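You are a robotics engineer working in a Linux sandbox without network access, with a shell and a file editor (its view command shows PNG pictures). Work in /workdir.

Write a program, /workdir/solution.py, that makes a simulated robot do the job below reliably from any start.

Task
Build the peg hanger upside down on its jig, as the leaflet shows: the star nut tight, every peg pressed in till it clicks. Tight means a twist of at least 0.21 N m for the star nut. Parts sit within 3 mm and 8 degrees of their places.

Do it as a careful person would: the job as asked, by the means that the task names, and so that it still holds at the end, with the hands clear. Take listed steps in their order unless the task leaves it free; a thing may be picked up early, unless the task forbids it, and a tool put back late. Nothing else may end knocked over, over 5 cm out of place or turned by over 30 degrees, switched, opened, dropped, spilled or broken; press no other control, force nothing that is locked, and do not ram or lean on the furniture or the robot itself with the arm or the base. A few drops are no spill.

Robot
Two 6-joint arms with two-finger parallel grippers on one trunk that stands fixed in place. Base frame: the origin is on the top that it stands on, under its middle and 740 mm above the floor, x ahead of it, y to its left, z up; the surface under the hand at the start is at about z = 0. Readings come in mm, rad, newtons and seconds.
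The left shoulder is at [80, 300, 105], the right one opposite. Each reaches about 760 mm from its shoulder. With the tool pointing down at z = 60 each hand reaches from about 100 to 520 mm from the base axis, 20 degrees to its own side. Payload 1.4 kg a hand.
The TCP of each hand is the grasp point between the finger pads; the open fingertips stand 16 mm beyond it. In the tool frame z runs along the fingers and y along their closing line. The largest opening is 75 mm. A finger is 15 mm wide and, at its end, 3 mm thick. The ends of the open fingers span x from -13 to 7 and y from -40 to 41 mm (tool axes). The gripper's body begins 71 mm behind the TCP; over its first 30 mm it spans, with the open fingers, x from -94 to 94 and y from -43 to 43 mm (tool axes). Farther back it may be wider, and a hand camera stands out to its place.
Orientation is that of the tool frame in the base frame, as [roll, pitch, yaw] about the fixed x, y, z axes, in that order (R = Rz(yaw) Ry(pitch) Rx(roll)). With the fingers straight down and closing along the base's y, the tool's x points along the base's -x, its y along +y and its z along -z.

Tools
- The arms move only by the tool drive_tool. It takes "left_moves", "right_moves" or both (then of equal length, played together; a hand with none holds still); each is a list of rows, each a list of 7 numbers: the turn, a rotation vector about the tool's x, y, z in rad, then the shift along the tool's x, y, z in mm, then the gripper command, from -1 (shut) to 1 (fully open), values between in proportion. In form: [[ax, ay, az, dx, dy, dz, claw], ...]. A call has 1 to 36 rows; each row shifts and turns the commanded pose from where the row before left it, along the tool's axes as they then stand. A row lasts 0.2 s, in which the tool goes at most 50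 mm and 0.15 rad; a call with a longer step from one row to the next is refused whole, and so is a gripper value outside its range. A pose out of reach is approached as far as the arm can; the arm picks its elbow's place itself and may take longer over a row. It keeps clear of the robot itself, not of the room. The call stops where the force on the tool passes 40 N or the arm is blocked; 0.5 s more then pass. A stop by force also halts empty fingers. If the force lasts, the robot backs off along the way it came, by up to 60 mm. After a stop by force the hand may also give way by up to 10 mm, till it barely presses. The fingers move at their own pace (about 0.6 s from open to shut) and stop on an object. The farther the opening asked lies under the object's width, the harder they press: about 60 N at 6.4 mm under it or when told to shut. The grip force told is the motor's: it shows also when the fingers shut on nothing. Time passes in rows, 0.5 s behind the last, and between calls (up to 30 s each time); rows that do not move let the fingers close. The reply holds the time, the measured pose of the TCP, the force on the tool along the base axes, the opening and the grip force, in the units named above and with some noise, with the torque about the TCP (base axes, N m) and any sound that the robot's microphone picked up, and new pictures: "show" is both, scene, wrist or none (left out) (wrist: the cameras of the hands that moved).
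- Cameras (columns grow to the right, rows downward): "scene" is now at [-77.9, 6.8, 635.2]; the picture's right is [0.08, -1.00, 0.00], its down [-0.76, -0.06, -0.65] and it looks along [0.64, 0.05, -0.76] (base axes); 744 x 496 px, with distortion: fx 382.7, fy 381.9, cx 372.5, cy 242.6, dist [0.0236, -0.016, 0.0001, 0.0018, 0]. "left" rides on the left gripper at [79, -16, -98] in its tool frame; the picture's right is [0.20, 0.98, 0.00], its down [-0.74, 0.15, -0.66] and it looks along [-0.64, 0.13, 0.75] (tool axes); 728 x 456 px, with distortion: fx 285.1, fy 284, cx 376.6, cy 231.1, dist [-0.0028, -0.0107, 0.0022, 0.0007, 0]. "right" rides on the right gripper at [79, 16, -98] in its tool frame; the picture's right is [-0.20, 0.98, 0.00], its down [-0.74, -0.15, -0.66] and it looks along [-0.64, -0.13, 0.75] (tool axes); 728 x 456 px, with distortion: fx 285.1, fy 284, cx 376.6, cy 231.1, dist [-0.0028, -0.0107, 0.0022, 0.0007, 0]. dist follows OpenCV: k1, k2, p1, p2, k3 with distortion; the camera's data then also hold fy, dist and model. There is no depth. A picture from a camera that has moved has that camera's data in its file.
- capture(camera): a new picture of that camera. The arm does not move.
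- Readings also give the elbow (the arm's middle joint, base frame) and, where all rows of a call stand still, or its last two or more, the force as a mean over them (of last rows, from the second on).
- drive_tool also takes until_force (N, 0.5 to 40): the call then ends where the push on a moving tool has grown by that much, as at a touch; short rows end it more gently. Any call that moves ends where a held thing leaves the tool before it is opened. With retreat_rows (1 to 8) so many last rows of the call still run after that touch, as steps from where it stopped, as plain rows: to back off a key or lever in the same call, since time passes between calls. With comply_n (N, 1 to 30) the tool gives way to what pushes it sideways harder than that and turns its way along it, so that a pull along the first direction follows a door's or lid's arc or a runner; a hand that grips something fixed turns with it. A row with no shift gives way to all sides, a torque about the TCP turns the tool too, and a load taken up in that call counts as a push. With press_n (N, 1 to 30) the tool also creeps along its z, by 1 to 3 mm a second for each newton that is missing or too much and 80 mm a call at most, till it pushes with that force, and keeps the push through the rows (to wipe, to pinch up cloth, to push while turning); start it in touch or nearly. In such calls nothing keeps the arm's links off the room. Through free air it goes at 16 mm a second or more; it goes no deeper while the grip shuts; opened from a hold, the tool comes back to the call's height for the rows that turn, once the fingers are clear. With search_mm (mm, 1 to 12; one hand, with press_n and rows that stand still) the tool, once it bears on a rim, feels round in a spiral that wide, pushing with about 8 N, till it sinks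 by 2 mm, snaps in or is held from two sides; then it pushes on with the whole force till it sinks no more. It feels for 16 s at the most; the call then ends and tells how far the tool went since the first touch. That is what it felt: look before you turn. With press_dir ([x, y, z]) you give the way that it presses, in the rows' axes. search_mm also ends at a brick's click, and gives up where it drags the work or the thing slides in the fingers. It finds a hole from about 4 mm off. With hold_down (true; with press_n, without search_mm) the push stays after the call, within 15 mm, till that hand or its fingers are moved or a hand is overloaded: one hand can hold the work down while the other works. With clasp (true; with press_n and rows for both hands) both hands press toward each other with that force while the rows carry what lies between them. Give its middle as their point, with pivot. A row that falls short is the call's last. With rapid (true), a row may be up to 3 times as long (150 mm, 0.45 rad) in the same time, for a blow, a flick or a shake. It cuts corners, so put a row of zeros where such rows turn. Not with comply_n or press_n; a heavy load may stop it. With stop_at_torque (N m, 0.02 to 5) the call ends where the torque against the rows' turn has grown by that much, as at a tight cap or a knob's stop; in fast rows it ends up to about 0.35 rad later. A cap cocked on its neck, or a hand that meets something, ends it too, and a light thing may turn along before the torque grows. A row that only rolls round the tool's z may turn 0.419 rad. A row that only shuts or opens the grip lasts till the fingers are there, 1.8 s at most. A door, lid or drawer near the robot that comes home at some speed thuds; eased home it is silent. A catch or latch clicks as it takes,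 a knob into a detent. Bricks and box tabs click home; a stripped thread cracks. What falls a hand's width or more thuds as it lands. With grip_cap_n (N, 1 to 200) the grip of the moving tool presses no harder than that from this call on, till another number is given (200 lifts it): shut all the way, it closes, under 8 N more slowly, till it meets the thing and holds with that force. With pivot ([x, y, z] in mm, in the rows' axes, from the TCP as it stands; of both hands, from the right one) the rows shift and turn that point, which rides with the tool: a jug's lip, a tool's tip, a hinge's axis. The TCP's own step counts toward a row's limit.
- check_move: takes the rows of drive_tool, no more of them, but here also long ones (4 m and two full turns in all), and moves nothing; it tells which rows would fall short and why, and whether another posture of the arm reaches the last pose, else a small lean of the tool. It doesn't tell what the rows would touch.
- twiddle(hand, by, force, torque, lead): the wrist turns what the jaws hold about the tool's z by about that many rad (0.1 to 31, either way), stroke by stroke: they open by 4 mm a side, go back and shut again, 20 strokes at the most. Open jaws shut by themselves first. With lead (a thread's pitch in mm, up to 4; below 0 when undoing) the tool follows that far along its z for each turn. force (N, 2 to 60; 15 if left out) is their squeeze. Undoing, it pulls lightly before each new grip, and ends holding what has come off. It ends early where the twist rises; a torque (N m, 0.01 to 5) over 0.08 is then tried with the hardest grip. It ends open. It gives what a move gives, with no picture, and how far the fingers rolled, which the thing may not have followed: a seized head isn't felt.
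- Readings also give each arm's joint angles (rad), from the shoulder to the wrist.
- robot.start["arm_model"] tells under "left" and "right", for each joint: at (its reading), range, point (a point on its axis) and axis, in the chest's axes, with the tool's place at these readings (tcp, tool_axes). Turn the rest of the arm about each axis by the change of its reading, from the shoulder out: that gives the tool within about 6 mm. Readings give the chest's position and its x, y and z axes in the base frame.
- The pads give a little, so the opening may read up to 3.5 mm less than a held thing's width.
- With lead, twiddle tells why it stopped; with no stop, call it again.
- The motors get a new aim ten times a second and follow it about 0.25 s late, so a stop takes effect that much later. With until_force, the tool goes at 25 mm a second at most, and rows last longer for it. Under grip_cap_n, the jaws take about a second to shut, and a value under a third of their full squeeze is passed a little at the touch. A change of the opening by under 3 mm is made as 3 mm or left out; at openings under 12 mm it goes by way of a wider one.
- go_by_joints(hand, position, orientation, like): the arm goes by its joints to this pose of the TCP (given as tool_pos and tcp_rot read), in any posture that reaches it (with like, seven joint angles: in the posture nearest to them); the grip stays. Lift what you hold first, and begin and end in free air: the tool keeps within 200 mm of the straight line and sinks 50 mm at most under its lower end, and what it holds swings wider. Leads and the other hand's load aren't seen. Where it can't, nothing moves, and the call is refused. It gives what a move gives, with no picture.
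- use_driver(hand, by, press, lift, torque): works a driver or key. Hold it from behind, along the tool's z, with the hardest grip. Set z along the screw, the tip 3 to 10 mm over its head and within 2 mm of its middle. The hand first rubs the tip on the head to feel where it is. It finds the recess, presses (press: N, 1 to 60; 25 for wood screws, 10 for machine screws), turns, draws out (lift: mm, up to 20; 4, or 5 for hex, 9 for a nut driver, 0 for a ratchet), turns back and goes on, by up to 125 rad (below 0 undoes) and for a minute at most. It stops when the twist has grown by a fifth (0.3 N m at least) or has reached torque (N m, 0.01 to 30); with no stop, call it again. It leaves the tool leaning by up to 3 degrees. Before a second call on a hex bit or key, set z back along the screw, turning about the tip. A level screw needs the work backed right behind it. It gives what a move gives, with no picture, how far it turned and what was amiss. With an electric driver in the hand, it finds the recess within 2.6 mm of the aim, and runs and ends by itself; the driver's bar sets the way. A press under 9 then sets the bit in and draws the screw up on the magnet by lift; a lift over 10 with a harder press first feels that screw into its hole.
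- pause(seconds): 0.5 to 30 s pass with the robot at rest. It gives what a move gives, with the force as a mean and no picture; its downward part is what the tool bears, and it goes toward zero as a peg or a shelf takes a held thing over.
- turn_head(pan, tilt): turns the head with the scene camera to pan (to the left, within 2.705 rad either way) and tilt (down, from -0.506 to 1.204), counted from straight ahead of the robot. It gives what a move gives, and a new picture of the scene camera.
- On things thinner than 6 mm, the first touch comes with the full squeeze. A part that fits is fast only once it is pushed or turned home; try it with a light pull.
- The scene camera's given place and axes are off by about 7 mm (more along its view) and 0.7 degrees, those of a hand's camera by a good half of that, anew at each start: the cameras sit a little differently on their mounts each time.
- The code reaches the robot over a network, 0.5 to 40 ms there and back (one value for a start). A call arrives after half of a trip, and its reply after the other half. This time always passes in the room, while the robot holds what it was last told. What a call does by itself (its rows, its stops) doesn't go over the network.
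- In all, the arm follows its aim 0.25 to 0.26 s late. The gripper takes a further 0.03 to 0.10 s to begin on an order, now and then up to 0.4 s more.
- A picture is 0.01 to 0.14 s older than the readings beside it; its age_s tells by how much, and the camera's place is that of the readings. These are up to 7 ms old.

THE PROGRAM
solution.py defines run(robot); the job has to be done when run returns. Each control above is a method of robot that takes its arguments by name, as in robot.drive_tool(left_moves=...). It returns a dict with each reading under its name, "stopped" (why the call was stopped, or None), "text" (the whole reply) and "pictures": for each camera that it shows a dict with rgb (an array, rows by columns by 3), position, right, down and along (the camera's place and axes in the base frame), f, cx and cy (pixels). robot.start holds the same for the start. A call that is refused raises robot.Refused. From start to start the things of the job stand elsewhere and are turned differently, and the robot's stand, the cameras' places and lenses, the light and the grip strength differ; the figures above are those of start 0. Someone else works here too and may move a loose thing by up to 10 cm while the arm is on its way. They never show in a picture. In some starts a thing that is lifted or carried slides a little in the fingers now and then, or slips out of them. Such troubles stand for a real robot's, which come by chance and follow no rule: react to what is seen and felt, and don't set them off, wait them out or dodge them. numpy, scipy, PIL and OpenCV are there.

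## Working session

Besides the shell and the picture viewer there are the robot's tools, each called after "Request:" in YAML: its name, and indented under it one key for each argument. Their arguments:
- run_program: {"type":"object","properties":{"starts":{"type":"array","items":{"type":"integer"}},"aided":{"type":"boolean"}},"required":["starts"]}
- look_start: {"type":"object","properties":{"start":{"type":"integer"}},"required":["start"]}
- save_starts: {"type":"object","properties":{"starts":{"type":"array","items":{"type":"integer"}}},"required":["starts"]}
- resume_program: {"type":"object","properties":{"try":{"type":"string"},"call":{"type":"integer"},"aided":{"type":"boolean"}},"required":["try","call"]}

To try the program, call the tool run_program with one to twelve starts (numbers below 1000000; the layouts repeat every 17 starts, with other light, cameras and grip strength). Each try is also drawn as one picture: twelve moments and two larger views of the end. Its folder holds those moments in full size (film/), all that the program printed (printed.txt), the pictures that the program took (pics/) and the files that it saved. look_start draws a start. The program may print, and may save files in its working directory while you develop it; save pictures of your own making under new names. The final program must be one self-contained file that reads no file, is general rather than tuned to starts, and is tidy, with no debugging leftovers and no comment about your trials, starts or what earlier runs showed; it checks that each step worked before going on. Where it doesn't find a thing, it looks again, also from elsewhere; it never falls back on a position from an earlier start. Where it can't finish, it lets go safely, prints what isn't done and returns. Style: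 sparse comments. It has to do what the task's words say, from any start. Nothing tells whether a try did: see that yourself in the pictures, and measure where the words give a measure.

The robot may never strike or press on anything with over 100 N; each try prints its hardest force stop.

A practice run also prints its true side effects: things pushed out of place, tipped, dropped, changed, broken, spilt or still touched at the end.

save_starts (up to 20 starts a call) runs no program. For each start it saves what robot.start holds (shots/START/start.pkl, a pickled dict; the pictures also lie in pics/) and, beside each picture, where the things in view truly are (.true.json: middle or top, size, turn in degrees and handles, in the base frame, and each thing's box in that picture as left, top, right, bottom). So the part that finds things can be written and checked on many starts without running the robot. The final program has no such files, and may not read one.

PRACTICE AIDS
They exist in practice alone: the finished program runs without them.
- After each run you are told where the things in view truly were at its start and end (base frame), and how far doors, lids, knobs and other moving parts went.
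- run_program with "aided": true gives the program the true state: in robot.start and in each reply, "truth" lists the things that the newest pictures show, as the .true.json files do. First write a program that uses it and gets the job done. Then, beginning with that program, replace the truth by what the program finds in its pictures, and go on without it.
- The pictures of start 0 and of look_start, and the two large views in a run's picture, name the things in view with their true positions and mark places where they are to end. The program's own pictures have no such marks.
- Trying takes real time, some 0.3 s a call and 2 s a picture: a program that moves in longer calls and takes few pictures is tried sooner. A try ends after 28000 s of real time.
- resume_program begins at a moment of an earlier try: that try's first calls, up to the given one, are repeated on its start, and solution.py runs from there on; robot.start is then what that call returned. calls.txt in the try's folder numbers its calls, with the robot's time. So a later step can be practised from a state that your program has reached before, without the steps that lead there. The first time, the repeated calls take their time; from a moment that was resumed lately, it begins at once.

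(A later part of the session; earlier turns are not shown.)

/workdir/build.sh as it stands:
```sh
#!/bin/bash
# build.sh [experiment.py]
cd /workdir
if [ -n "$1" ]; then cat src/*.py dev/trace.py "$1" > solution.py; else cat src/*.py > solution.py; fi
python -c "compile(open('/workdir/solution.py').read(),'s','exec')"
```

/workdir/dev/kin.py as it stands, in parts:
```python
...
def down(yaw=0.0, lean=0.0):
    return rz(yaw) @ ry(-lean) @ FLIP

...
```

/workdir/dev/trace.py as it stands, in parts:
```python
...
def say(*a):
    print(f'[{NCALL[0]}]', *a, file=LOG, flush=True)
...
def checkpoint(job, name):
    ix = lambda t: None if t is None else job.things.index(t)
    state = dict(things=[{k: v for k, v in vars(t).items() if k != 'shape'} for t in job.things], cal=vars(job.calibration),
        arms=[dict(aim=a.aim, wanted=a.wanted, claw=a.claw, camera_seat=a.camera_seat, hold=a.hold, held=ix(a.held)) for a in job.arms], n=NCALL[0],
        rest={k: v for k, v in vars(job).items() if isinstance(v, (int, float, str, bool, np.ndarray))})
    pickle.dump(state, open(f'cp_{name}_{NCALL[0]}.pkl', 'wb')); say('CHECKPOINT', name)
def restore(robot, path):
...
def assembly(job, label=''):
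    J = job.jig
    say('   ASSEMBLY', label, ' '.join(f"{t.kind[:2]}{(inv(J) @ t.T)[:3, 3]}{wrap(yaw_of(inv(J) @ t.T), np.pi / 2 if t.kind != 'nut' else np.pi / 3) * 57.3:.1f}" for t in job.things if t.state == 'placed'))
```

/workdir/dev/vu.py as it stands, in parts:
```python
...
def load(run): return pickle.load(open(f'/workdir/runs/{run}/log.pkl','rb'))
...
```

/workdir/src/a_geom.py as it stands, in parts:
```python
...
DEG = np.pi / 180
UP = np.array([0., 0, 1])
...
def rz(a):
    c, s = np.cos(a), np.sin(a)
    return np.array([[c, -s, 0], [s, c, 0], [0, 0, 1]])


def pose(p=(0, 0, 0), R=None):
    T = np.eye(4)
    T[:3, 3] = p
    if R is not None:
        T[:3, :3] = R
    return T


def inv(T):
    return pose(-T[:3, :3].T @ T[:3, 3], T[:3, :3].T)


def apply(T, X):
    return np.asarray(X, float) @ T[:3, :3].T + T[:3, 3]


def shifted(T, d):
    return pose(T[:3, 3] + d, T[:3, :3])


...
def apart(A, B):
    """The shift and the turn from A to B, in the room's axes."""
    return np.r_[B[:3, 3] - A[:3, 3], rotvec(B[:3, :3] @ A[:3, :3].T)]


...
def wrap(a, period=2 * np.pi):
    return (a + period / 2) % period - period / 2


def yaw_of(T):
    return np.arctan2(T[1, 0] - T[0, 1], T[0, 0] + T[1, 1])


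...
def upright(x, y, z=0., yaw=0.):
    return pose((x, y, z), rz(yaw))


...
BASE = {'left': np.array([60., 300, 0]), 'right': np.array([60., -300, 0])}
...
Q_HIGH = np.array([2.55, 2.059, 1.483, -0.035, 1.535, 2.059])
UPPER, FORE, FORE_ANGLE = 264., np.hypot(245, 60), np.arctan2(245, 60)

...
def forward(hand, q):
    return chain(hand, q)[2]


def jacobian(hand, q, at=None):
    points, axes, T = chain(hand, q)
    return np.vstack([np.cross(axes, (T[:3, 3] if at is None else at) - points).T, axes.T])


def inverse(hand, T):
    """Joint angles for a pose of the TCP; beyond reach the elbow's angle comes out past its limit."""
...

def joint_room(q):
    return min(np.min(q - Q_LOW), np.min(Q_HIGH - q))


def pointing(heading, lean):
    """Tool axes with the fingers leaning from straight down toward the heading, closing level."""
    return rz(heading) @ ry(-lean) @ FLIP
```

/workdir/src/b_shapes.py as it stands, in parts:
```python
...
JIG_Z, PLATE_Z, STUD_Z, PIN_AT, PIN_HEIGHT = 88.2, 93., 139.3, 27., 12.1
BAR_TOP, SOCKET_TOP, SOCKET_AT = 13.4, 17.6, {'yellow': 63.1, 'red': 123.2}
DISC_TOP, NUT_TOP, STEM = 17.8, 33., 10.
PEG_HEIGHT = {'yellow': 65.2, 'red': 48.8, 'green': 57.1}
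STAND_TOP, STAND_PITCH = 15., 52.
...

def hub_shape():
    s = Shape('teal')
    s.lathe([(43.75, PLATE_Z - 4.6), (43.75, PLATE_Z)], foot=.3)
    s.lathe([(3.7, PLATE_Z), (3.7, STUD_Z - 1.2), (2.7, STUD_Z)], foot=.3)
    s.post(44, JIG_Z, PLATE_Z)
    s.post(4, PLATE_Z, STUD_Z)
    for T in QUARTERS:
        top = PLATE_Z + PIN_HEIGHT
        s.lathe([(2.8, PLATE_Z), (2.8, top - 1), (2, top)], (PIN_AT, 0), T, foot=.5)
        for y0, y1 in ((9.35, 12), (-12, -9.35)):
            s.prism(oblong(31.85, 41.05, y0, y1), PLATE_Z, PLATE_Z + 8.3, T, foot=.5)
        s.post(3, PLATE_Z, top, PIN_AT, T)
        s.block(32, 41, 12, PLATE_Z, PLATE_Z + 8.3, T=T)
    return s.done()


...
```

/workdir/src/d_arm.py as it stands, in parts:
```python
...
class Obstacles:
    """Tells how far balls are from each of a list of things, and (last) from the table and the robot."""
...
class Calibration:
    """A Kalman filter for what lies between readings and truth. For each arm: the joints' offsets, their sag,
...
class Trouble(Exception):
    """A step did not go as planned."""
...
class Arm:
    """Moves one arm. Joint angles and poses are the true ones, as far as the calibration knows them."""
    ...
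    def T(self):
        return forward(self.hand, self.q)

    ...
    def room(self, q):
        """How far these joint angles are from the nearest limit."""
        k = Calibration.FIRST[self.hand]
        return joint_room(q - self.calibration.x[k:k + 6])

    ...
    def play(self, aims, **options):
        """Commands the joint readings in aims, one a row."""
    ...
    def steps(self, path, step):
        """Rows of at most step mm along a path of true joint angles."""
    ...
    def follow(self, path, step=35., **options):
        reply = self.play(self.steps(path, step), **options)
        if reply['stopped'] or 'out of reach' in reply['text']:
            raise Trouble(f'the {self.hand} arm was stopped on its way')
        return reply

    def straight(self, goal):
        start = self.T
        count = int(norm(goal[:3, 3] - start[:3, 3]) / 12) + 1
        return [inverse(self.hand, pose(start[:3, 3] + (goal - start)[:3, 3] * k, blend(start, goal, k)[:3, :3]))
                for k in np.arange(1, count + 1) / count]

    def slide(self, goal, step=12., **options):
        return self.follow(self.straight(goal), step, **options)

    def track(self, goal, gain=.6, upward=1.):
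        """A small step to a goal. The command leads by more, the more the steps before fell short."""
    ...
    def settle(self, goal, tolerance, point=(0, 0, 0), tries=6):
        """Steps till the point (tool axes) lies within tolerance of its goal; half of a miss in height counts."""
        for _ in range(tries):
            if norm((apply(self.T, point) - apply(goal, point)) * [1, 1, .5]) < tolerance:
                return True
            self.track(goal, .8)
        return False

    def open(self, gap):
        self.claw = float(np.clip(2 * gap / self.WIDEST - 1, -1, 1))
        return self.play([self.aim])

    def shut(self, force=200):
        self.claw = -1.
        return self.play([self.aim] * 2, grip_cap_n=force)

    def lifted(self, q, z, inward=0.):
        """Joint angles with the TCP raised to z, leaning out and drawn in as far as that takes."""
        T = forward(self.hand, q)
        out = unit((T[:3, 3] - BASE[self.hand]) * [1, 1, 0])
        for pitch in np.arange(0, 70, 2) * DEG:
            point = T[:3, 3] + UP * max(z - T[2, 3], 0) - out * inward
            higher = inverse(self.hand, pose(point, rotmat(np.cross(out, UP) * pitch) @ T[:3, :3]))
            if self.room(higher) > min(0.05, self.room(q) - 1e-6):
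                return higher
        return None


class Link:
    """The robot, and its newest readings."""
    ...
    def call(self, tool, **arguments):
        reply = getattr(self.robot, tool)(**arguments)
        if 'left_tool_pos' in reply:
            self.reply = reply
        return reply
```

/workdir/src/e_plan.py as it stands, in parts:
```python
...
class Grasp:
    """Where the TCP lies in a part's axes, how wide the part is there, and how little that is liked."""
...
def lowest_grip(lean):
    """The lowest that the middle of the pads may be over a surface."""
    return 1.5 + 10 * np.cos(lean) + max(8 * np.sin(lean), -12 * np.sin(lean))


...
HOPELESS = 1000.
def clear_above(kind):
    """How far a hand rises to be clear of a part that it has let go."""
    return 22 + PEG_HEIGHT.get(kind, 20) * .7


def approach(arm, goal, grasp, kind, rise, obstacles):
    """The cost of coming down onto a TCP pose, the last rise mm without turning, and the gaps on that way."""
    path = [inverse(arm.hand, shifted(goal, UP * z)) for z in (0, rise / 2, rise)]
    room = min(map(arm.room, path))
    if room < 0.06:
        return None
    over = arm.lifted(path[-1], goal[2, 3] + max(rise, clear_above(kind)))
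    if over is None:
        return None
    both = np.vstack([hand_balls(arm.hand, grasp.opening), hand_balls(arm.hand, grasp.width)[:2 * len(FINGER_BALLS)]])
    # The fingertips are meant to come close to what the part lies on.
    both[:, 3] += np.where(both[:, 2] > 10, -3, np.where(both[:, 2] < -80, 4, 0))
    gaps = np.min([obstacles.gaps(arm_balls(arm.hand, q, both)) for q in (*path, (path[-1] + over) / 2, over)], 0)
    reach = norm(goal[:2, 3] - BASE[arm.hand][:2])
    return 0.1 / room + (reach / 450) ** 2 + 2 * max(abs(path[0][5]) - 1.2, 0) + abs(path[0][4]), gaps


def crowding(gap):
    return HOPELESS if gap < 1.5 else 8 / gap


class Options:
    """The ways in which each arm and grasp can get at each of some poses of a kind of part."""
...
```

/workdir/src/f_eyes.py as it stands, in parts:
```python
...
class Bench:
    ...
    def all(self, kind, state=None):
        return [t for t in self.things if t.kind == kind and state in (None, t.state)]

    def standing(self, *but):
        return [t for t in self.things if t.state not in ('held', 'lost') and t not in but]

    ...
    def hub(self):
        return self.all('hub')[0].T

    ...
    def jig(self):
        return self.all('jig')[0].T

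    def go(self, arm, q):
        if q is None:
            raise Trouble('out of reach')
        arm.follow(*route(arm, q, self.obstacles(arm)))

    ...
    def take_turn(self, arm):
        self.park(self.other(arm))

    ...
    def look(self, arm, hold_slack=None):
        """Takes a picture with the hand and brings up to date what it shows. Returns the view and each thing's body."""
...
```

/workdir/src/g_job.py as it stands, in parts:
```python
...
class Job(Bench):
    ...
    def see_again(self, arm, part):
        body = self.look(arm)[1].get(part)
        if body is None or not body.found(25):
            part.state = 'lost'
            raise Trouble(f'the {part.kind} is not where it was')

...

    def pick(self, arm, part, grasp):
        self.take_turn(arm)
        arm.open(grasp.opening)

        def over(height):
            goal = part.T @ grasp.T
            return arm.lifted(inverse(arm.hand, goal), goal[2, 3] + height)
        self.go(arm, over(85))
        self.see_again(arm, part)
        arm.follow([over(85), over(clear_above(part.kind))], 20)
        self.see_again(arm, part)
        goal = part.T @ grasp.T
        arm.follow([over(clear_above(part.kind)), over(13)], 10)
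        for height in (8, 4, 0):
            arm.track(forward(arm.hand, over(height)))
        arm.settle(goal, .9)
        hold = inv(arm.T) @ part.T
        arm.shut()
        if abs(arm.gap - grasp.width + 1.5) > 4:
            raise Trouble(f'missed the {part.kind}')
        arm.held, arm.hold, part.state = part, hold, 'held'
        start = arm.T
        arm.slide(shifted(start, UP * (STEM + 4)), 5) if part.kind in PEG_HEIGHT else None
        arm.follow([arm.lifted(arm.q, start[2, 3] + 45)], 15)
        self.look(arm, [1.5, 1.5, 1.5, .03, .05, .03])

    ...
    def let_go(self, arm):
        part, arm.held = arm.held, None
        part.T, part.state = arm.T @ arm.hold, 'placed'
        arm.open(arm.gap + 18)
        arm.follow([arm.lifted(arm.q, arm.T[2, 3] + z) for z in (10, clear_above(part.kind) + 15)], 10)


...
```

```bash
cd /workdir && cat > dev/e6.py <<'E'
def experiment(robot):
    link = Link(robot); arm = Arm(link, Calibration(), 'right'); rows = []
    arm.shut()
    def rec(tag):
        r = link.call('pause', seconds=1.0); rows.append((tag, arm.aim.copy(), arm.reading, r))
        say(tag, 'z', arm.T[2, 3], 'lag', (arm.aim - arm.reading) * 1000, 'F', r['right_force'], r.get('right_mean force'), 'M', r['right_moment'])
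    for lean, x in ((5, 380), (30, 470)):
        def at(z, dy=0): return pose((x, -330 + dy, z), pointing(0, lean * DEG))
        arm.slide(at(60), 20); arm.slide(at(32), 8); rec('free')
        for z in (22, 16, 12, 8, 4, 0, -4, -8, -14, -20):
            arm.play([inverse('right', at(z))]); rec('down')
            if link.reply['right_force'][2] > 24: break
        for dy in (5, 10, 0, -8, 0):
            arm.play([inverse('right', at(z, dy))]); rec('side')
        for z in range(z + 6, 30, 8):
            arm.play([inverse('right', at(z))]); rec('up')
        arm.slide(at(80), 20)
    pickle.dump(rows, open('rows.pkl', 'wb'))
    def tour():
        for p in ((380, -330, 150), (300, -150, 150), (300, -450, 150), (380, -330, 150)):
            arm.slide(pose(p, pointing(0, 20 * DEG)), 30); say('tour', apart(forward('right', arm.aim), forward('right', arm.reading)) * [1, 1, 1, 57, 57, 57])
    tour()
    arm.slide(pose((380, -330, 40), pointing(0, 20 * DEG)), 30)
    arm.play(arm.steps(arm.straight(pose((380, -330, -20), pointing(0, 20 * DEG))), 5), until_force=12); say(link.reply['text'])
    tour()
    r = link.reply; arm.aim = arm.wanted = arm.reading
    r = link.call('go_by_joints', hand='right', position=r['right_tool_pos'], orientation=r['right_tcp_rot']); say(r['text'])
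    tour()
E
./build.sh dev/e6.py
```

```text
(no output)
```

Request:
run_program:
  starts: [0]

```text
start 0: the program ran to its end; ended at 161 s after 108 calls; force stops 0; side effects: none; picture: runs/016_start0/film.png
truly, at the start (base frame, mm): hanger arm middle [262.0, 235.0, 9.0], turned 8.0 degrees; hanger arm middle [332.0, 318.0, 9.0], turned 25.0 degrees; hanger arm middle [323.0, 397.0, 9.0], turned -178.0 degrees; hanger arm middle [254.0, 465.0, 9.0], turned -10.0 degrees; lock disc middle [459.0, 315.0, 9.0], turned -89.0 degrees; large yellow peg middle [167.0, -239.0, 43.0], turned -92.0 degrees; small red peg middle [169.0, -187.0, 34.0], turned -92.0 degrees; large yellow peg middle [221.0, -189.0, 43.0], turned -92.0 degrees; small red peg middle [165.0, -290.0, 34.0], turned -92.0 degrees; large yellow peg middle [273.0, -191.0, 43.0], turned -92.0 degrees; small red peg middle [219.0, -241.0, 34.0], turned -92.0 degrees; large yellow peg middle [269.0, -295.0, 43.0], turned -92.0 degrees; small red peg middle [271.0, -243.0, 34.0], turned -92.0 degrees; star nut middle [405.0, -138.0, 17.0], turned -66.0 degrees; green peg middle [217.0, -293.0, 39.0], turned -92.0 degrees; peg stand middle [219.0, -241.0, 8.0], turned -92.0 degrees
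truly, at the end (base frame, mm): hanger arm middle [262.0, 235.0, 9.0], turned 8.0 degrees; hanger arm middle [332.0, 318.0, 9.0], turned 25.0 degrees; hanger arm middle [323.0, 397.0, 9.0], turned -178.0 degrees; hanger arm middle [254.0, 465.0, 9.0], turned -10.0 degrees; lock disc middle [459.0, 315.0, 9.0], turned -89.0 degrees; large yellow peg middle [167.0, -239.0, 43.0], turned -92.0 degrees; small red peg middle [169.0, -187.0, 34.0], turned -92.0 degrees; large yellow peg middle [221.0, -189.0, 43.0], turned -92.0 degrees; small red peg middle [165.0, -290.0, 34.0], turned -92.0 degrees; large yellow peg middle [273.0, -191.0, 43.0], turned -92.0 degrees; small red peg middle [219.0, -241.0, 34.0], turned -92.0 degrees; large yellow peg middle [269.0, -295.0, 43.0], turned -92.0 degrees; small red peg middle [271.0, -243.0, 34.0], turned -92.0 degrees; star nut middle [405.0, -138.0, 17.0], turned -66.0 degrees; green peg middle [217.0, -293.0, 39.0], turned -92.0 degrees; peg stand middle [219.0, -241.0, 8.0], turned -92.0 degrees
```

```bash
cd /workdir && cut -c1-190 runs/016_start0/trace.txt | head -120
```

```text
[1]    shut 0.0 45.5
[4] free z 34.59999999999994 lag [-0.7  4.3  5.1 -7.8 -0.6 -0.8] F [0.5, 0.0, 1.3] [0.14, 0.38, 0.89] M [-0.01, 0.05, -0.01]
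[6] down z 24.599999999999994 lag [-0.4  5.0  4.3 -7.6 -0.7 -1.1] F [-0.3, 0.7, 0.9] [-0.18, 0.36, 0.91] M [-0.02, 0.02, 0.0]
[8] down z 18.80000000000001 lag [-0.4  6.2  3.6 -8.1 -0.7 -1.2] F [0.2, 0.7, 2.0] [0.06, 0.19, 0.68] M [0.0, 0.0, -0.01]
[10] down z 15.499999999999915 lag [ -0.3   4.8   8.4 -11.6  -0.7  -1.3] F [0.8, -0.1, 3.6] [1.07, 0.33, 2.95] M [-0.07, 0.09, -0.01]
[12] down z 15.400000000000006 lag [  0.3  10.6  17.2 -26.1  -0.7  -1.9] F [1.5, -0.3, 4.1] [1.47, -0.2, 4.81] M [0.03, -0.04, -0.05]
[14] down z 15.200000000000017 lag [  0.0  16.5  25.4 -40.2  -0.7  -1.6] F [2.7, -0.3, 8.4] [2.37, 0.13, 8.2] M [-0.05, -0.03, 0.0]
[16] down z 15.09999999999988 lag [ -0.3  22.8  33.6 -54.7  -0.7  -1.3] F [3.9, -0.9, 10.6] [3.58, -0.24, 10.62] M [0.08, -0.08, 0.04]
[18] down z 14.999999999999972 lag [ -0.7  31.1  39.2 -66.5   0.2  -0.9] F [4.0, 0.1, 13.0] [3.82, -0.22, 12.91] M [-0.1, 0.0, 0.06]
[20] down z 14.799999999999898 lag [ -0.5  45.4  36.6 -70.2   0.5  -1.0] F [0.7, -0.2, 13.2] [0.47, 0.29, 13.66] M [-0.03, 0.13, 0.0]
[22] down z 14.699999999999989 lag [ -0.5  60.0  42.4 -86.6   0.1  -0.9] F [-0.1, 0.3, 17.8] [-0.36, 0.03, 16.95] M [0.07, 0.08, 0.02]
[24] down z 14.500000000000028 lag [  -0.2   70.7   53.0 -107.9    0.1   -1.2] F [-1.5, 0.4, 20.9] [-1.68, 0.63, 21.21] M [-0.04, -0.05, 0.02]
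[26] side z 14.500000000000057 lag [   6.7   69.9   54.2 -108.0    4.2  -12.1] F [-1.6, -1.0, 20.7] [-1.17, -0.96, 20.18] M [0.05, -0.02, 0.08]
[28] side z 14.400000000000006 lag [   8.4   70.9   52.4 -103.7   24.7  -16.8] F [-1.3, -1.2, 18.7] [-0.94, -1.71, 19.92] M [0.02, 0.06, 0.03]
[30] side z 14.300000000000097 lag [  -5.6   73.7   48.1 -103.0   12.5    4.1] F [-1.3, 1.1, 20.4] [-1.11, 0.82, 21.1] M [0.02, -0.02, -0.05]
[32] side z 14.5 lag [ -10.7   76.0   45.8 -102.4  -14.4   12.4] F [-2.2, 2.1, 20.5] [-3.2, 2.12, 20.37] M [0.03, 0.05, -0.03]
[34] side z 14.399999999999977 lag [   1.5   72.7   50.2 -103.8   -8.6   -2.9] F [-3.4, -0.2, 20.1] [-2.52, -0.05, 20.49] M [-0.06, 0.02, 0.07]
[36] up z 14.599999999999994 lag [  1.7  61.9  39.7 -82.6  -8.6  -3.2] F [-1.4, -0.1, 17.9] [-1.85, 0.16, 17.67] M [-0.03, 0.1, 0.07]
[38] up z 14.800000000000011 lag [  0.4  49.1  23.5 -53.5  -7.6  -2.8] F [-3.2, -0.4, 12.4] [-2.67, -0.13, 12.03] M [0.08, 0.03, 0.02]
[40] up z 15.100000000000023 lag [  1.2  36.3   7.9 -25.1  -7.7  -3.7] F [-3.2, 0.0, 6.9] [-4.1, 0.55, 7.02] M [-0.05, 0.07, 0.01]
[42] up z 15.400000000000006 lag [ 1.3 22.9 -7.1 -0.7 -7.2 -2.7] F [-5.4, 0.8, 2.0] [-5.11, 0.24, 2.4] M [0.03, -0.06, 0.02]
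[44] up z 19.89999999999995 lag [ 0.1  9.7 -4.6  2.1 -5.4 -1.6] F [-3.4, 0.2, 1.0] [-3.28, -0.17, -0.2] M [0.02, -0.04, 0.02]
[46] up z 24.799999999999983 lag [ 0.7 -2.2 -2.2  2.5 -6.7 -2.3] F [-1.1, 0.0, -0.5] [-0.57, -0.35, -0.92] M [0.04, -0.04, 0.03]
[50] free z 35.0 lag [ 0.9  3.4  7.9 -9.9 -1.2 -4.7] F [-0.7, -0.6, 2.4] [-0.29, -0.26, 0.68] M [0.01, 0.06, 0.06]
[52] down z 24.399999999999977 lag [-0.7  4.1  4.8 -8.5  0.1 -4.2] F [-0.3, -0.9, 0.9] [0.37, -0.39, 1.07] M [-0.01, 0.02, 0.01]
[54] down z 18.399999999999977 lag [  0.1   1.5   9.1 -12.2  -0.1  -3.3] F [0.7, -0.3, 1.2] [-0.19, 0.03, 1.01] M [0.01, 0.02, 0.03]
[56] down z 14.400000000000006 lag [ -0.0   0.2  10.2 -10.1  -1.2  -4.8] F [0.5, 0.2, 0.0] [0.03, 0.15, 0.87] M [-0.01, -0.01, 0.03]
[58] down z 12.699999999999932 lag [ -0.2   5.7  12.6 -16.9  -0.2  -2.9] F [0.2, -0.5, 3.1] [-1.14, -0.19, 3.68] M [0.03, -0.12, 0.05]
[60] down z 12.599999999999994 lag [ -0.6  12.7  20.3 -31.7  -0.5  -3.4] F [-0.5, -0.6, 6.2] [-0.47, -0.69, 6.45] M [0.04, -0.06, 0.05]
[62] down z 12.299999999999983 lag [  0.2  21.4  23.5 -39.6  -1.7  -4.8] F [-1.2, -0.2, 8.4] [-1.81, -0.24, 8.21] M [0.05, -0.04, 0.03]
[64] down z 12.199999999999989 lag [ -0.0  29.6  29.8 -54.1  -1.6  -4.6] F [-2.1, 0.3, 10.6] [-1.66, -0.53, 10.79] M [0.07, 0.0, 0.04]
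[66] down z 12.099999999999966 lag [ -0.6  38.6  34.2 -65.3   0.5  -4.0] F [-2.7, -0.6, 12.8] [-2.93, -0.33, 12.76] M [0.03, -0.05, 0.05]
[68] down z 11.800000000000011 lag [ -0.3  55.0  34.9 -75.4  -0.1  -3.9] F [-5.3, -0.1, 17.3] [-5.65, -0.3, 15.73] M [0.06, -0.05, 0.04]
[70] down z 11.499999999999858 lag [  0.2  70.5  37.6 -88.7  -0.8  -4.1] F [-7.7, 0.1, 19.5] [-7.95, 0.14, 19.31] M [0.06, -0.04, 0.03]
[72] side z 11.5 lag [  7.4  72.5  33.4 -82.2   3.0  -9.4] F [-9.7, 0.0, 18.2] [-8.93, -0.9, 18.03] M [0.04, 0.04, 0.06]
[74] side z 11.499999999999915 lag [ 10.5  70.9  36.0 -84.1  20.7 -15.7] F [-8.6, -1.4, 16.8] [-9.56, -1.17, 17.93] M [0.0, 0.03, 0.06]
[76] side z 11.500000000000114 lag [ -1.9  72.3  33.8 -82.8  11.1   1.2] F [-9.0, 0.5, 17.6] [-9.1, 0.92, 17.38] M [0.05, 0.13, 0.0]
[78] side z 11.500000000000114 lag [ -6.5  75.2  29.1 -80.8 -13.4  11.6] F [-12.3, 1.7, 17.2] [-11.46, 1.94, 17.2] M [0.01, -0.1, -0.03]
[80] side z 11.400000000000006 lag [  4.3  73.2  31.6 -81.2 -11.3  -4.0] F [-10.6, 0.0, 18.8] [-10.73, -0.28, 18.69] M [-0.04, -0.11, 0.07]
[82] up z 11.699999999999932 lag [  4.3  61.2  22.3 -59.8 -11.3  -4.0] F [-9.4, 0.2, 14.3] [-9.2, -0.04, 13.65] M [0.01, 0.16, 0.06]
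[84] up z 11.799999999999983 lag [  3.7  45.0   8.8 -30.1 -11.0  -3.5] F [-8.3, 1.0, 8.4] [-8.27, 0.07, 8.06] M [0.03, 0.07, 0.06]
[86] up z 12.10000000000008 lag [  4.1  28.0  -1.6  -4.7 -11.1  -3.9] F [-7.2, -0.3, 4.3] [-7.79, 0.04, 4.57] M [0.0, -0.1, 0.03]
[88] up z 15.099999999999994 lag [  5.1  14.3  -1.8   0.0 -11.9  -5.2] F [-3.9, 0.4, 1.0] [-4.13, -0.21, 0.93] M [0.01, -0.02, 0.0]
[90] up z 17.900000000000063 lag [ 3.4  2.0 -3.3  0.9 -9.1 -4.3] F [-2.6, 0.5, -0.5] [-2.37, -0.35, -0.28] M [0.09, -0.05, 0.05]
[92] up z 21.799999999999926 lag [  3.5 -10.4  -0.5  -0.5  -9.3  -4.9] F [-0.4, 0.3, -1.5] [0.21, -0.68, -1.55] M [0.05, -0.04, 0.05]
[94] tour [ 0.6  0.9 -2.6  0.1  0.2 -0.2]
[95] tour [ 0.5 -0.9 -0.2  0.2  0.1  0.2]
[96] tour [ 1.2 -0.8 -1.1  0.0  0.2 -0.1]
[97] tour [-0.7 -1.3 -0.9  0.2  0.6  0.2]
[99]     drive_tool stopped in row 12 (right hand): the force on the tool changed by as much as was asked; the commanded pose now lies on the row's line, as far along as the tool got ["stopp
[99] t: 131.0
left_tool_pos: [393.8, 296.4, 110.8]
left_tcp_rot: [-3.138, -0.04, 3.142]
left_force: [-0.1, 0.7, 0.8]
left_moment: [-0.01, 0.02, 0.03]
left_finger_gap: 75.0
left_grasp_force: 0.2
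left_joint angles: [0.009, 0.45, 0.0, 1.335, 1.395, 1.567, 0.009]
left_elbow: [194.9, 299.0, 342.9]
right_tool_pos: [379.5, -332.3, 14.2]
right_tcp_rot: [3.141, 0.335, -3.138]
right_force: [-0.9, 0.2, 0.6]
right_moment: [-0.04, 0.05, -0.04]
right_finger_gap: 0.0
right_grasp_force: 45.3
right_joint angles: [-0.105, 0.141, 0.0, 2.124, 0.543, 1.536, -0.103]
right_elbow: [117.1, -306.0, 366.0]
right joints allow a turn about the tool's z of: [2.269, -1.92]
chest position: [-0.1, 0.0, 105.0]
chest axes: [[1.0, 0.0, 0.0], [0.0, 1.0, 0.0], [0.0, 0.0, 1.0]]
head pan, tilt: [0.082, 0.869]
stopped in row 12 (right hand): the force on the tool changed by as much as was asked; the commanded pose now lies on the row's line, as far along as the tool got
[100] tour [ 0.7 -1.6 -2.6 -0.0  0.0  0.0]
[101] tour [ 0.6 -0.2 -1.7  0.3 -0.1  0.1]
[102] tour [-0.6 -0.6 -1.4 -0.2 -0.4 -0.3]
[103] tour [-1.9 -0.6 -0.1  0.2 -0.4 -0.0]
[104] t: 147.4
left_tool_pos: [393.8, 296.3, 110.8]
left_tcp_rot: [-3.138, -0.04, 3.142]
left_force: [-0.5, 0.0, 0.5]
left_moment: [0.01, -0.01, -0.05]
left_finger_gap: 75.0
left_grasp_force: 0.2
left_joint angles: [0.009, 0.45, 0.0, 1.335, 1.395, 1.567, 0.009]
left_elbow: [194.9, 299.0, 342.9]
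right_tool_pos: [378.4, -330.9, 149.9]
right_tcp_rot: [3.136, 0.358, 3.14]
right_force: [0.6, 0.3, 0.4]
right_moment: [0.02, 0.02, 0.01]
right_finger_gap: 0.0
right_grasp_force: 44.9
right_joint angles: [-0.105, 0.023, 0.0, 1.702, 1.061, 1.531, -0.096]
right_elbow: [86.1, -303.0, 369.2]
chest position: [-0.1, 0.0, 105.0]
chest axes: [[1.0, 0.0, 0.0], [0.0, 1.0, 0.0], [0.0, 0.0, 1.0]]
head pan, tilt: [0.082, 0.869]
[105] tour [-0.2 -0.1 -0.3  0.3 -0.1  0.0]
[106] tour [-0.0  0.0 -0.2  0.2 -0.1  0.3]
[107] tour [ 0.4  1.6 -0.7 -0.2  0.0 -0.1]
[108] tour [-2.0  1.4  0.0  0.2  0.2  0.3]
[108] real 106
```

```bash
cd /workdir && cat > /tmp/k2.py <<'E'
exec(open('/workdir/dev/vu.py').read())
np.set_printoptions(precision=2)
R=pickle.load(open('runs/016_start0/rows.pkl','rb'))
L=[];Tq=[]
for tag,aim,q,r in R:
    J=jacobian('right',q); J[:3]/=1000
    L.append(aim-q); Tq.append(-J.T@np.r_[r['right_mean force'],r['right_moment']])
L=np.array(L);Tq=np.array(Tq)
for j in range(6):
    p=np.polyfit(L[:,j],Tq[:,j],1); print(j+1,p,np.std(np.polyval(p,L[:,j])-Tq[:,j]))
for l,t in list(zip(L,Tq))[:46:2]: print(l*1000,t)
E
python /tmp/k2.py
```

```text
1 [54.93  0.02] 0.11362576827769727
2 [81.02  0.21] 0.8618780756508998
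3 [89.19 -0.42] 0.4305118445852594
4 [ 3.45 -0.18] 0.5632016509928623
5 [7.65 0.03] 0.09643176958419322
6 [9.65 0.01] 0.02741415001627926
[-0.74  4.34  5.14 -7.8  -0.63 -0.83] [-0.12  0.23  0.18 -0.04 -0.05  0.03]
[-0.39  6.18  3.57 -8.07 -0.66 -1.19] [-0.05  0.21  0.16 -0.   -0.03  0.02]
[  0.29  10.6   17.22 -26.13  -0.72  -1.87] [ 0.07  1.62  1.56  0.29 -0.01  0.04]
[ -0.27  22.78  33.56 -54.65  -0.67  -1.3 ] [-0.07  3.6   3.53  0.71 -0.08 -0.04]
[ -0.47  45.36  36.63 -70.17   0.48  -1.03] [-0.11  4.03  2.94 -0.29  0.02  0.01]
[  -0.25   70.74   52.96 -107.9     0.11   -1.21] [-0.17  6.29  4.01 -0.77  0.01  0.  ]
[   8.42   70.89   52.4  -103.67   24.73  -16.84] [ 0.54  5.87  3.94 -0.62  0.4  -0.13]
[ -10.66   76.     45.84 -102.39  -14.45   12.38] [-0.55  5.79  3.18 -1.25 -0.32  0.14]
[  1.74  61.93  39.7  -82.58  -8.6   -3.16] [-0.07  5.07  3.07 -0.87  0.05 -0.06]
[  1.24  36.26   7.92 -25.05  -7.66  -3.66] [-0.07  1.68  0.04 -1.2   0.03  0.01]
[ 0.11  9.73 -4.57  2.13 -5.4  -1.64] [ 0.13 -0.3  -1.09 -0.75  0.05 -0.03]
[ 0.87  3.37  7.89 -9.94 -1.24 -4.68] [ 0.06  0.19  0.07 -0.07  0.01 -0.06]
[  0.11   1.49   9.09 -12.19  -0.14  -3.28] [-0.04  0.36  0.23  0.02 -0.03 -0.02]
[ -0.18   5.67  12.59 -16.87  -0.22  -2.9 ] [ 0.06  1.46  0.87  0.16 -0.03 -0.04]
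[  0.18  21.42  23.48 -39.61  -1.7   -4.77] [ 0.12  3.09  1.96  0.31 -0.03 -0.01]
[ -0.6   38.6   34.22 -65.35   0.54  -4.  ] [ 0.17  4.78  2.99  0.45 -0.   -0.04]
[  0.19  70.5   37.61 -88.69  -0.77  -4.15] [ 0.15  6.86  3.29 -0.11 -0.06  0.01]
[ 10.48  70.86  36.04 -84.07  20.65 -15.68] [ 0.69  6.11  2.28 -0.63  0.3  -0.13]
[ -6.52  75.19  29.07 -80.77 -13.43  11.57] [-0.39  5.75  1.44 -1.05 -0.29  0.13]
[  4.25  61.17  22.3  -59.82 -11.33  -4.  ] [ 0.23  4.33  0.93 -1.06  0.02 -0.04]
[  4.08  27.97  -1.65  -4.67 -11.09  -3.95] [ 0.19  1.17 -1.15 -1.28  0.04 -0.02]
[ 3.36  2.04 -3.26  0.94 -9.07 -4.3 ] [ 0.16 -0.27 -0.83 -0.52 -0.02 -0.01]
```

```bash
cd /workdir && cat > /tmp/k3.py <<'E'
exec(open('/workdir/dev/vu.py').read())
from scipy.optimize import least_squares
np.set_printoptions(precision=2)
R=pickle.load(open('runs/016_start0/rows.pkl','rb'))
D=[]
for tag,aim,q,r in R:
    if r['right_mean force'][2]<3: continue
    T=forward('right',q); tip=apply(T,[-7 if abs(T[0,2])<.2 else -7,0,13.5]); J=jacobian('right',q,tip)[:3]/1000
    D.append((aim-q-np.array([0,2,3,-4,0,-2])*1e-3,J,np.array(r['right_mean force']),tag))
for k3 in (60,80,100):
  for k4 in (5,10,15,20,30,40):
    K=np.array([80,80,k3,k4,10,10]); e=[];ef=[]
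    for l,J,F,tag in D:
        w=np.array([1,1,1,4,0,0])
        f=np.linalg.lstsq(J.T*w[:,None],-K*l*w,rcond=None)[0]; e.append((J.T@f+K*l)/K); ef.append(f-F)
    print(k3,k4,np.sqrt(np.mean(np.square(e),0))*1000,np.sqrt(np.mean(np.square(ef),0)),np.mean(ef,0))
K=np.array([80,80,80,10,10,10])
for l,J,F,tag in D:
    f=np.linalg.lstsq(J.T[:3],-(K*l)[:3],rcond=None)[0]; print(tag,f,F,(J.T@f)[3:],-(K*l)[3:])
E
python /tmp/k3.py
```

```text
60 5 [ 0.    4.4   9.12  8.02 15.53  2.84] [2.22 0.47 2.81] [ 0.2   0.09 -2.56]
60 10 [ 0.    3.94  8.63  3.88 15.56  3.01] [2.58 0.5  2.02] [-1.11  0.19 -1.74]
60 15 [ 0.    4.52 10.35  3.15 15.6   3.23] [3.53 0.56 1.39] [-2.42  0.3  -0.91]
60 20 [ 0.    5.84 13.44  3.07 15.64  3.49] [4.74 0.64 1.21] [-3.73  0.4  -0.09]
60 30 [ 0.    9.36 21.25  3.23 15.75  4.1 ] [7.4  0.81 2.36] [-6.35  0.61  1.55]
60 40 [ 0.   13.28 29.78  3.38 15.88  4.78] [10.18  1.01  4.05] [-8.97  0.82  3.2 ]
80 5 [ 0.    4.44  7.38  8.86 15.59  2.82] [2.2  0.47 2.09] [ 0.24  0.08 -1.85]
80 10 [ 0.    5.48  9.19  5.54 15.63  2.99] [2.53 0.5  1.42] [-1.07  0.19 -1.03]
80 15 [ 0.    7.01 11.73  4.71 15.67  3.21] [3.48 0.56 1.16] [-2.38  0.29 -0.21]
80 20 [ 0.    8.78 14.62  4.4  15.72  3.47] [4.69 0.63 1.54] [-3.69  0.4   0.61]
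80 30 [ 0.   12.61 20.87  4.19 15.83  4.07] [7.35 0.81 3.07] [-6.31  0.61  2.26]
80 40 [ 0.   16.61 27.39  4.11 15.97  4.75] [10.13  1.01  4.82] [-8.92  0.82  3.9 ]
100 5 [ 0.    6.63  8.65 12.92 15.66  2.81] [2.19 0.47 1.48] [ 0.29  0.08 -1.15]
100 10 [ 0.    8.27 10.79  8.05 15.7   2.97] [2.5  0.5  1.15] [-1.02  0.18 -0.33]
100 15 [ 0.   10.09 13.14  6.54 15.75  3.19] [3.44 0.56 1.45] [-2.33  0.29  0.5 ]
100 20 [ 0.   11.99 15.61  5.83 15.8   3.44] [4.64 0.63 2.14] [-3.64  0.39  1.32]
100 30 [ 0.   15.94 20.75  5.17 15.92  4.04] [7.31 0.81 3.82] [-6.26  0.6   2.96]
100 40 [ 0.   19.98 26.    4.86 16.06  4.73] [10.09  1.01  5.6 ] [-8.88  0.81  4.61]
down [ 2.32 -0.28  1.44] [ 1.47 -0.2   4.81] [-0.58 -0.02  0.01] [ 0.22  0.01 -0.  ]
down [ 3.47 -0.32  2.59] [2.37 0.13 8.2 ] [-0.86 -0.01  0.01] [ 0.36  0.01 -0.  ]
down [ 4.55 -0.35  3.85] [ 3.58 -0.24 10.62] [-1.11  0.    0.01] [ 0.51  0.01 -0.01]
down [ 4.47 -0.25  6.02] [ 3.82 -0.22 12.91] [-1.06  0.01  0.01] [ 0.62 -0.   -0.01]
down [ 0.76  0.04 10.94] [ 0.47  0.29 13.66] [-0.06 -0.   -0.  ] [ 0.66 -0.   -0.01]
down [-0.65  0.19 15.21] [-0.36  0.03 16.95] [ 0.33 -0.   -0.01] [ 0.83 -0.   -0.01]
down [ 0.17  0.04 17.69] [-1.68  0.63 21.21] [ 0.15 -0.02 -0.  ] [ 1.04 -0.   -0.01]
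side [ 0.56 -1.68 17.31] [-1.17 -0.96 20.18] [ 0.01 -0.34  0.07] [ 1.04 -0.04  0.1 ]
side [-0.21 -2.03 17.8 ] [-0.94 -1.71 19.92] [ 0.19 -0.48  0.09] [ 1.   -0.25  0.15]
side [-1.76  1.52 19.15] [-1.11  0.82 21.1 ] [ 0.67  0.17 -0.05] [ 0.99 -0.12 -0.06]
side [-2.75  2.86 20.1 ] [-3.2   2.12 20.37] [ 0.97  0.48 -0.12] [ 0.98  0.14 -0.14]
side [-1.1  -0.26 18.6 ] [-2.52 -0.05 20.49] [ 0.46 -0.07  0.  ] [1.   0.09 0.01]
up [-1.89 -0.26 16.08] [-1.85  0.16 17.67] [ 0.63 -0.08  0.01] [0.79 0.09 0.01]
up [-3.86  0.25 13.44] [-2.67 -0.13 12.03] [ 1.12 -0.02 -0.01] [0.49 0.08 0.01]
up [-5.7   0.2  10.73] [-4.1   0.55  7.02] [ 1.56 -0.06 -0.01] [0.21 0.08 0.02]
down [ 1.97 -0.11  0.23] [-1.14 -0.19  3.68] [-0.49  0.01  0.  ] [0.13 0.   0.01]
down [ 2.6  -0.07  1.47] [-0.47 -0.69  6.45] [-0.76  0.03  0.  ] [0.28 0.01 0.01]
down [ 1.49 -0.14  3.46] [-1.81 -0.24  8.21] [-0.69  0.01  0.01] [0.36 0.02 0.03]
down [ 1.45 -0.09  5.09] [-1.66 -0.53 10.79] [-0.83  0.02  0.  ] [0.5  0.02 0.03]
down [0.64 0.07 7.07] [-2.93 -0.33 12.76] [-0.83  0.05 -0.  ] [ 0.61 -0.01  0.02]
down [-3.03  0.27 11.23] [-5.65 -0.3  15.73] [-0.38  0.06 -0.01] [0.71 0.   0.02]
down [-5.9   0.38 15.02] [-7.95  0.14 19.31] [-0.09  0.06 -0.01] [0.85 0.01 0.02]
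side [-7.74 -0.86 15.84] [-8.93 -0.9  18.03] [ 0.22 -0.21  0.04] [ 0.78 -0.03  0.07]
side [-6.61 -1.53 15.23] [-9.56 -1.17 17.93] [ 0.01 -0.37  0.07] [ 0.8  -0.21  0.14]
side [-7.46  0.9  15.77] [-9.1   0.92 17.38] [ 0.19  0.1  -0.03] [ 0.79 -0.11 -0.03]
side [-9.41  1.95 16.86] [-11.46   1.94  17.2 ] [ 0.57  0.36 -0.08] [ 0.77  0.13 -0.14]
side [-8.41 -0.21 16.18] [-10.73  -0.28  18.69] [ 0.35 -0.05  0.  ] [0.77 0.11 0.02]
up [-8.32 -0.21 13.76] [-9.2  -0.04 13.65] [ 0.57 -0.06  0.  ] [0.56 0.11 0.02]
up [-8.47 -0.1  10.6 ] [-8.27  0.07  8.06] [ 0.93 -0.06 -0.  ] [0.26 0.11 0.02]
up [-7.54 -0.24  6.99] [-7.79  0.04  4.57] [ 1.07 -0.09  0.01] [0.01 0.11 0.02]
```

```bash
cd /workdir && python - <<'E'
import re
def sub(path, old, new, count=1):
    s=open(path).read(); assert s.count(old)>=1, (path, old); open(path,'w').write(s.replace(old,new,count))
sub('src/a_geom.py','''def joint_room(q):''','''def press_lead(hand, q):
    """How far the joints' commands have to lead for each newton with which the TCP presses down."""
    return -jacobian(hand, q)[2] / 1000 / STIFFNESS


def joint_room(q):''')
sub('src/a_geom.py','''UPPER, FORE,''','''STIFFNESS = np.array([80., 80, 80, 10, 10, 10])
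UPPER, FORE,''')
sub('src/d_arm.py','''    def lifted(self''','''    def sync(self):
        """After a stop the robot's command is not known exactly; this sets it to where the hand is."""
        self.aim = self.wanted = self.reading
        self.link.call('go_by_joints', hand=self.hand, position=self.link.reply[self.hand + '_tool_pos'],
                       orientation=self.link.reply[self.hand + '_tcp_rot'])

    def lifted(self''')
sub('src/e_plan.py','''    if room < 0.06:
        return None
''','''    if room < 0.06 or kind in PEG_HEIGHT and rise > STEM + 5 and arm.room(path[0] + 34 * press_lead(arm.hand, path[0])) < .03:
        return None
''')
sub('src/g_job.py','''    def pick(self, arm, part, grasp):
        self.take_turn(arm)
        arm.open(grasp.opening)

        def over(height):
            goal = part.T @ grasp.T
            return arm.lifted(inverse(arm.hand, goal), goal[2, 3] + height)
        self.go(arm, over(85))
        self.see_again(arm, part)
        arm.follow([over(85), over(clear_above(part.kind))], 20)
        self.see_again(arm, part)
        goal = part.T @ grasp.T
        arm.follow([over(clear_above(part.kind)), over(13)], 10)
        for height in (8, 4, 0):
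            arm.track(forward(arm.hand, over(height)))
        arm.settle(goal, .9)
''','''    def reach_round(self, arm, part, grasp, place=None):
        """Brings the open fingers round a part, or round the place (a function) where it ought to be."""
        def over(height):
            goal = (place() if place else part.T) @ grasp.T
            return arm.lifted(inverse(arm.hand, goal), goal[2, 3] + height)
        self.take_turn(arm)
        arm.open(grasp.opening)
        clear = clear_above(part.kind)
        if part.state == 'loose':
            self.go(arm, over(85))
            self.see_again(arm, part)
            arm.follow([over(85), over(clear)], 20)
        else:
            self.go(arm, over(clear))
        self.see_again(arm, part)
        arm.follow([over(clear), over((clear + 13) / 2), over(13)], 10)
        for height in (8, 4, 0):
            arm.track(forward(arm.hand, over(height)))
        arm.settle(forward(arm.hand, over(0)), .9)

    def withdraw(self, arm, kind):
        arm.follow([arm.lifted(arm.q, arm.T[2, 3] + z) for z in (10, 25, clear_above(kind) + 15)], 10)

    def pick(self, arm, part, grasp):
        self.reach_round(arm, part, grasp)
''')
sub('src/g_job.py','''        arm.follow([arm.lifted(arm.q, arm.T[2, 3] + z) for z in (10, clear_above(part.kind) + 15)], 10)
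''','''        self.withdraw(arm, part.kind)

    def press(self, arm):
        """Presses the held peg straight down, ever harder, till it clicks."""
        rest, lead, clicked = arm.reading, press_lead(arm.hand, arm.q), False
        for force in (5, 10, 15, 20, 25, 30, 34):
            reply = arm.play([rest + force * lead])
            say('      press', force, reply[arm.hand + '_force'], (arm.reading - rest) * 1000, apart(forward(arm.hand, rest), forward(arm.hand, arm.reading)) * [1, 1, 1, 57, 57, 57])
            clicked = 'click' in reply['text']
            if clicked or reply['stopped']:
                break
        arm.play([arm.aim + (arm.reading - arm.aim) * k for k in (.3, .6, .8, 1)])
        return clicked

    # -------- the nut

    def nut_height(self):
        return self.all('nut')[0].T[2, 3] - NUT_SEAT

    def turn_assembly(self, angle):
        turn = self.hub @ upright(0, 0, 0, angle) @ inv(self.hub)
        for thing in self.things:
            if thing.state == 'placed':
                thing.T = turn @ thing.T

    def crooked(self, bar):
        return wrap(yaw_of(bar.T) - yaw_of(self.hub), np.pi / 2)

    def straighten(self, bar):
        """Lines a bar up with the hub by closing the fingers to its width."""
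        def place():
            return bar.T @ upright(0, 0, 0, -self.crooked(bar))
        grasps = [Grasp((x, 0, lowest_grip(lean) + 1), heading, lean, 23, abs(lean - .1) * 3)
                  for x in (85, 100) for heading in (0, np.pi) for lean in np.arange(-20, 51, 10) * DEG]
        ways = Options(self.arms, 'bar', [[place()]], 6, self.standing(bar), grasps).costs(0, ())
        if not ways:
            raise Trouble('cannot reach a crooked bar')
        arm, grasp = min(ways, key=lambda key: ways[key][0] + key[1].cost)
        self.reach_round(arm, bar, grasp, place)
        arm.settle(place() @ grasp.T, .5)
        arm.open(16.8)
        arm.play([arm.aim])
        bar.T = place()
        arm.open(grasp.opening)
        self.withdraw(arm, 'bar')
        self.look(arm)


class Spanner:
    """A hand that turns the nut, stroke by stroke."""

    def __init__(self, job):
        self.job, self.nut = job, job.all('nut')[0]
        obstacles, ways = Obstacles(job.standing(self.nut)), []
        for self.arm, self.lean in itertools.product(job.arms, np.arange(10, 41, 5) * DEG):
            radial = np.arctan2(*(job.hub[:3, 3] - BASE[self.arm.hand])[1::-1])
            headings = radial + np.arange(-120, 121, 10) * DEG
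            costs = np.array([self.cost(heading, obstacles) for heading in headings])
            for span in (6, 12, 18):
                for k in range(span, len(costs) - 1):
                    ways.append((costs[k - span:k + 2].max() + 60 / span + 8 * self.lean, self.arm, self.lean, headings[k], headings[k - span]))
        cost, self.arm, self.lean, self.first, self.last = min(ways, key=lambda way: way[0])
        if cost > HOPELESS:
            raise Trouble('no hand can turn the nut')

    def grasp(self, heading):
        return Grasp((0, 0, 12), heading, self.lean, 33)

    def place(self):
        return pose(self.job.hub[:3, 3] * [1, 1, 0] + UP * self.nut.T[2, 3])

    def tool(self, heading, rise=0.):
        return shifted(self.place() @ self.grasp(heading).T, UP * rise)

    def cost(self, heading, obstacles):
        way = approach(self.arm, self.tool(heading), self.grasp(heading), 'nut', 6, obstacles)
        return way[0] + crowding(way[1].min()) if way else HOPELESS

    def start(self):
        """The heading at which the pads lie flat on two of the nut's lobes each."""
        return self.first + wrap(yaw_of(self.nut.T) + 30 * DEG - self.first + 22 * DEG, 60 * DEG) - 22 * DEG

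    def get_on(self):
        self.heading = self.start()
        self.job.reach_round(self.arm, self.nut, self.grasp(self.heading), self.place)

    def swing(self, heading, rise=0.):
        count = int(abs(heading - self.heading) / .124) + 1
        between = np.linspace(self.heading, heading, count + 1)[1:]
        self.heading = heading
        return self.arm.follow([inverse(self.arm.hand, self.tool(h, rise)) for h in between], 16)

    def turn(self, heading):
        """Turns the gripped nut to a heading; returns the twist against tightening."""
        turn = heading - self.heading
        self.nut.T = self.nut.T @ upright(0, 0, PITCH * turn / (2 * np.pi), turn)
        return self.swing(heading, -.8)[self.arm.hand + '_moment'][2]

    def grip(self, tolerance):
        self.swing(self.start())
        self.arm.settle(self.tool(self.heading), tolerance)
        self.arm.shut()
        if not 27 < self.arm.gap < 38:
            raise Trouble('missed the nut')

    def stroke(self, limit):
        """One stroke, cut short where the twist reaches the limit; tells whether it did."""
        near = self.job.nut_height() < 2
        self.grip(.8 if near else 1.6)
        twists = [0.]
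        while self.heading > self.last + 1e-3:
            step = 60 if not near else 20 if twists[-1] < .25 else 6
            twists.append(self.turn(max(self.heading - step * DEG, self.last)))
            say('      twist', round((self.heading - self.first) * 57.3), twists[-1], self.arm.gap, (self.arm.aim - self.arm.reading) * 1000)
            if twists[-1] > limit and np.mean([self.job.link.call('pause', seconds=.5)[self.arm.hand + '_moment'][2] for _ in range(2)]) > limit - .05:
                return True
        return False

    def ease(self):
        """Takes the twist off the wrist."""
        self.arm.play([self.arm.aim + (self.arm.reading - self.arm.aim) * k for k in (.5, 1)])
        self.heading += apart(self.tool(self.heading), self.arm.T)[5]

    def release(self):
        self.ease()
        self.arm.open(50)

    def screw(self, limit, height):
        """Screws the nut down to a height, or till the twist reaches the limit: then it stays gripped."""
        for number in range(40):
            if self.job.nut_height() < height:
                return False
            if self.stroke(limit):
                return True
            self.release() if self.job.nut_height() < 2 else self.arm.open(50)
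            if number % 4 == 0 or self.job.nut_height() < 2.5:
                self.job.look(self.arm); assembly(self.job, number)
        raise Trouble('the nut does not get tight')

    def square(self):
        """Turns the whole hanger by its tight nut till it lies square on the jig."""
        self.ease()
        for _ in range(4):
            self.job.look(self.arm); assembly(self.job, 'square')
            off = self.job.askew()
            if abs(off) < .4 * DEG:
                break
            before = self.arm.T
            goal = shifted(pose(R=rz(-off)) @ shifted(before, -self.place()[:3, 3]), self.place()[:3, 3])
            self.arm.aim, self.arm.wanted = self.arm.aim, self.arm.aim
            for _ in range(2):
                self.arm.track(goal, .5)
            self.job.turn_assembly(apart(before, self.arm.T)[5])
''')
sub('src/g_job.py','''    def straighten(self''','''    def askew(self):
        """How far the bars, taken together, are turned from the jig's rails."""
        return np.mean([wrap(np.arctan2(*apply(inv(self.jig) @ bar.T, (120, 0, 0))[1::-1]), np.pi / 2) for bar in self.all('bar')])

    def straighten(self''')
sub('src/b_shapes.py','''PEG_HEIGHT =''','''NUT_SEAT, PITCH = PLATE_Z + BAR_TOP + DISC_TOP + .5, 1.25
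PEG_HEIGHT =''')
sub('src/b_shapes.py','''def hub_shape''','''def hub_shape''')
E
cat > dev/e7.py <<'E'
def experiment(robot):
    job = restore(robot, '014_start0/cp_stroke11_385.pkl'); arm = job.arms[0]
    job.withdraw(arm, 'nut')
    s = Spanner(job); say('spanner', s.arm.hand, s.lean * 57.3, s.first * 57.3, s.last * 57.3)
    s.get_on()
    if s.screw(.3, 1.2): s.release(); say('snug early')
    job.withdraw(s.arm, 'nut'); job.look(s.arm); assembly(job)
    for bar in job.all('bar'):
        if abs(job.crooked(bar)) > .8 * DEG:
            say('STRAIGHTEN', job.crooked(bar) * 57.3); job.straighten(bar); assembly(job)
    checkpoint(job, 'straight')
    s.get_on(); say('tight', s.screw(.55, -3)); s.square(); s.release(); job.withdraw(s.arm, 'nut'); job.look(s.arm); assembly(job)
    checkpoint(job, 'tight')
E
./build.sh dev/e7.py
```

```text
(no output)
```

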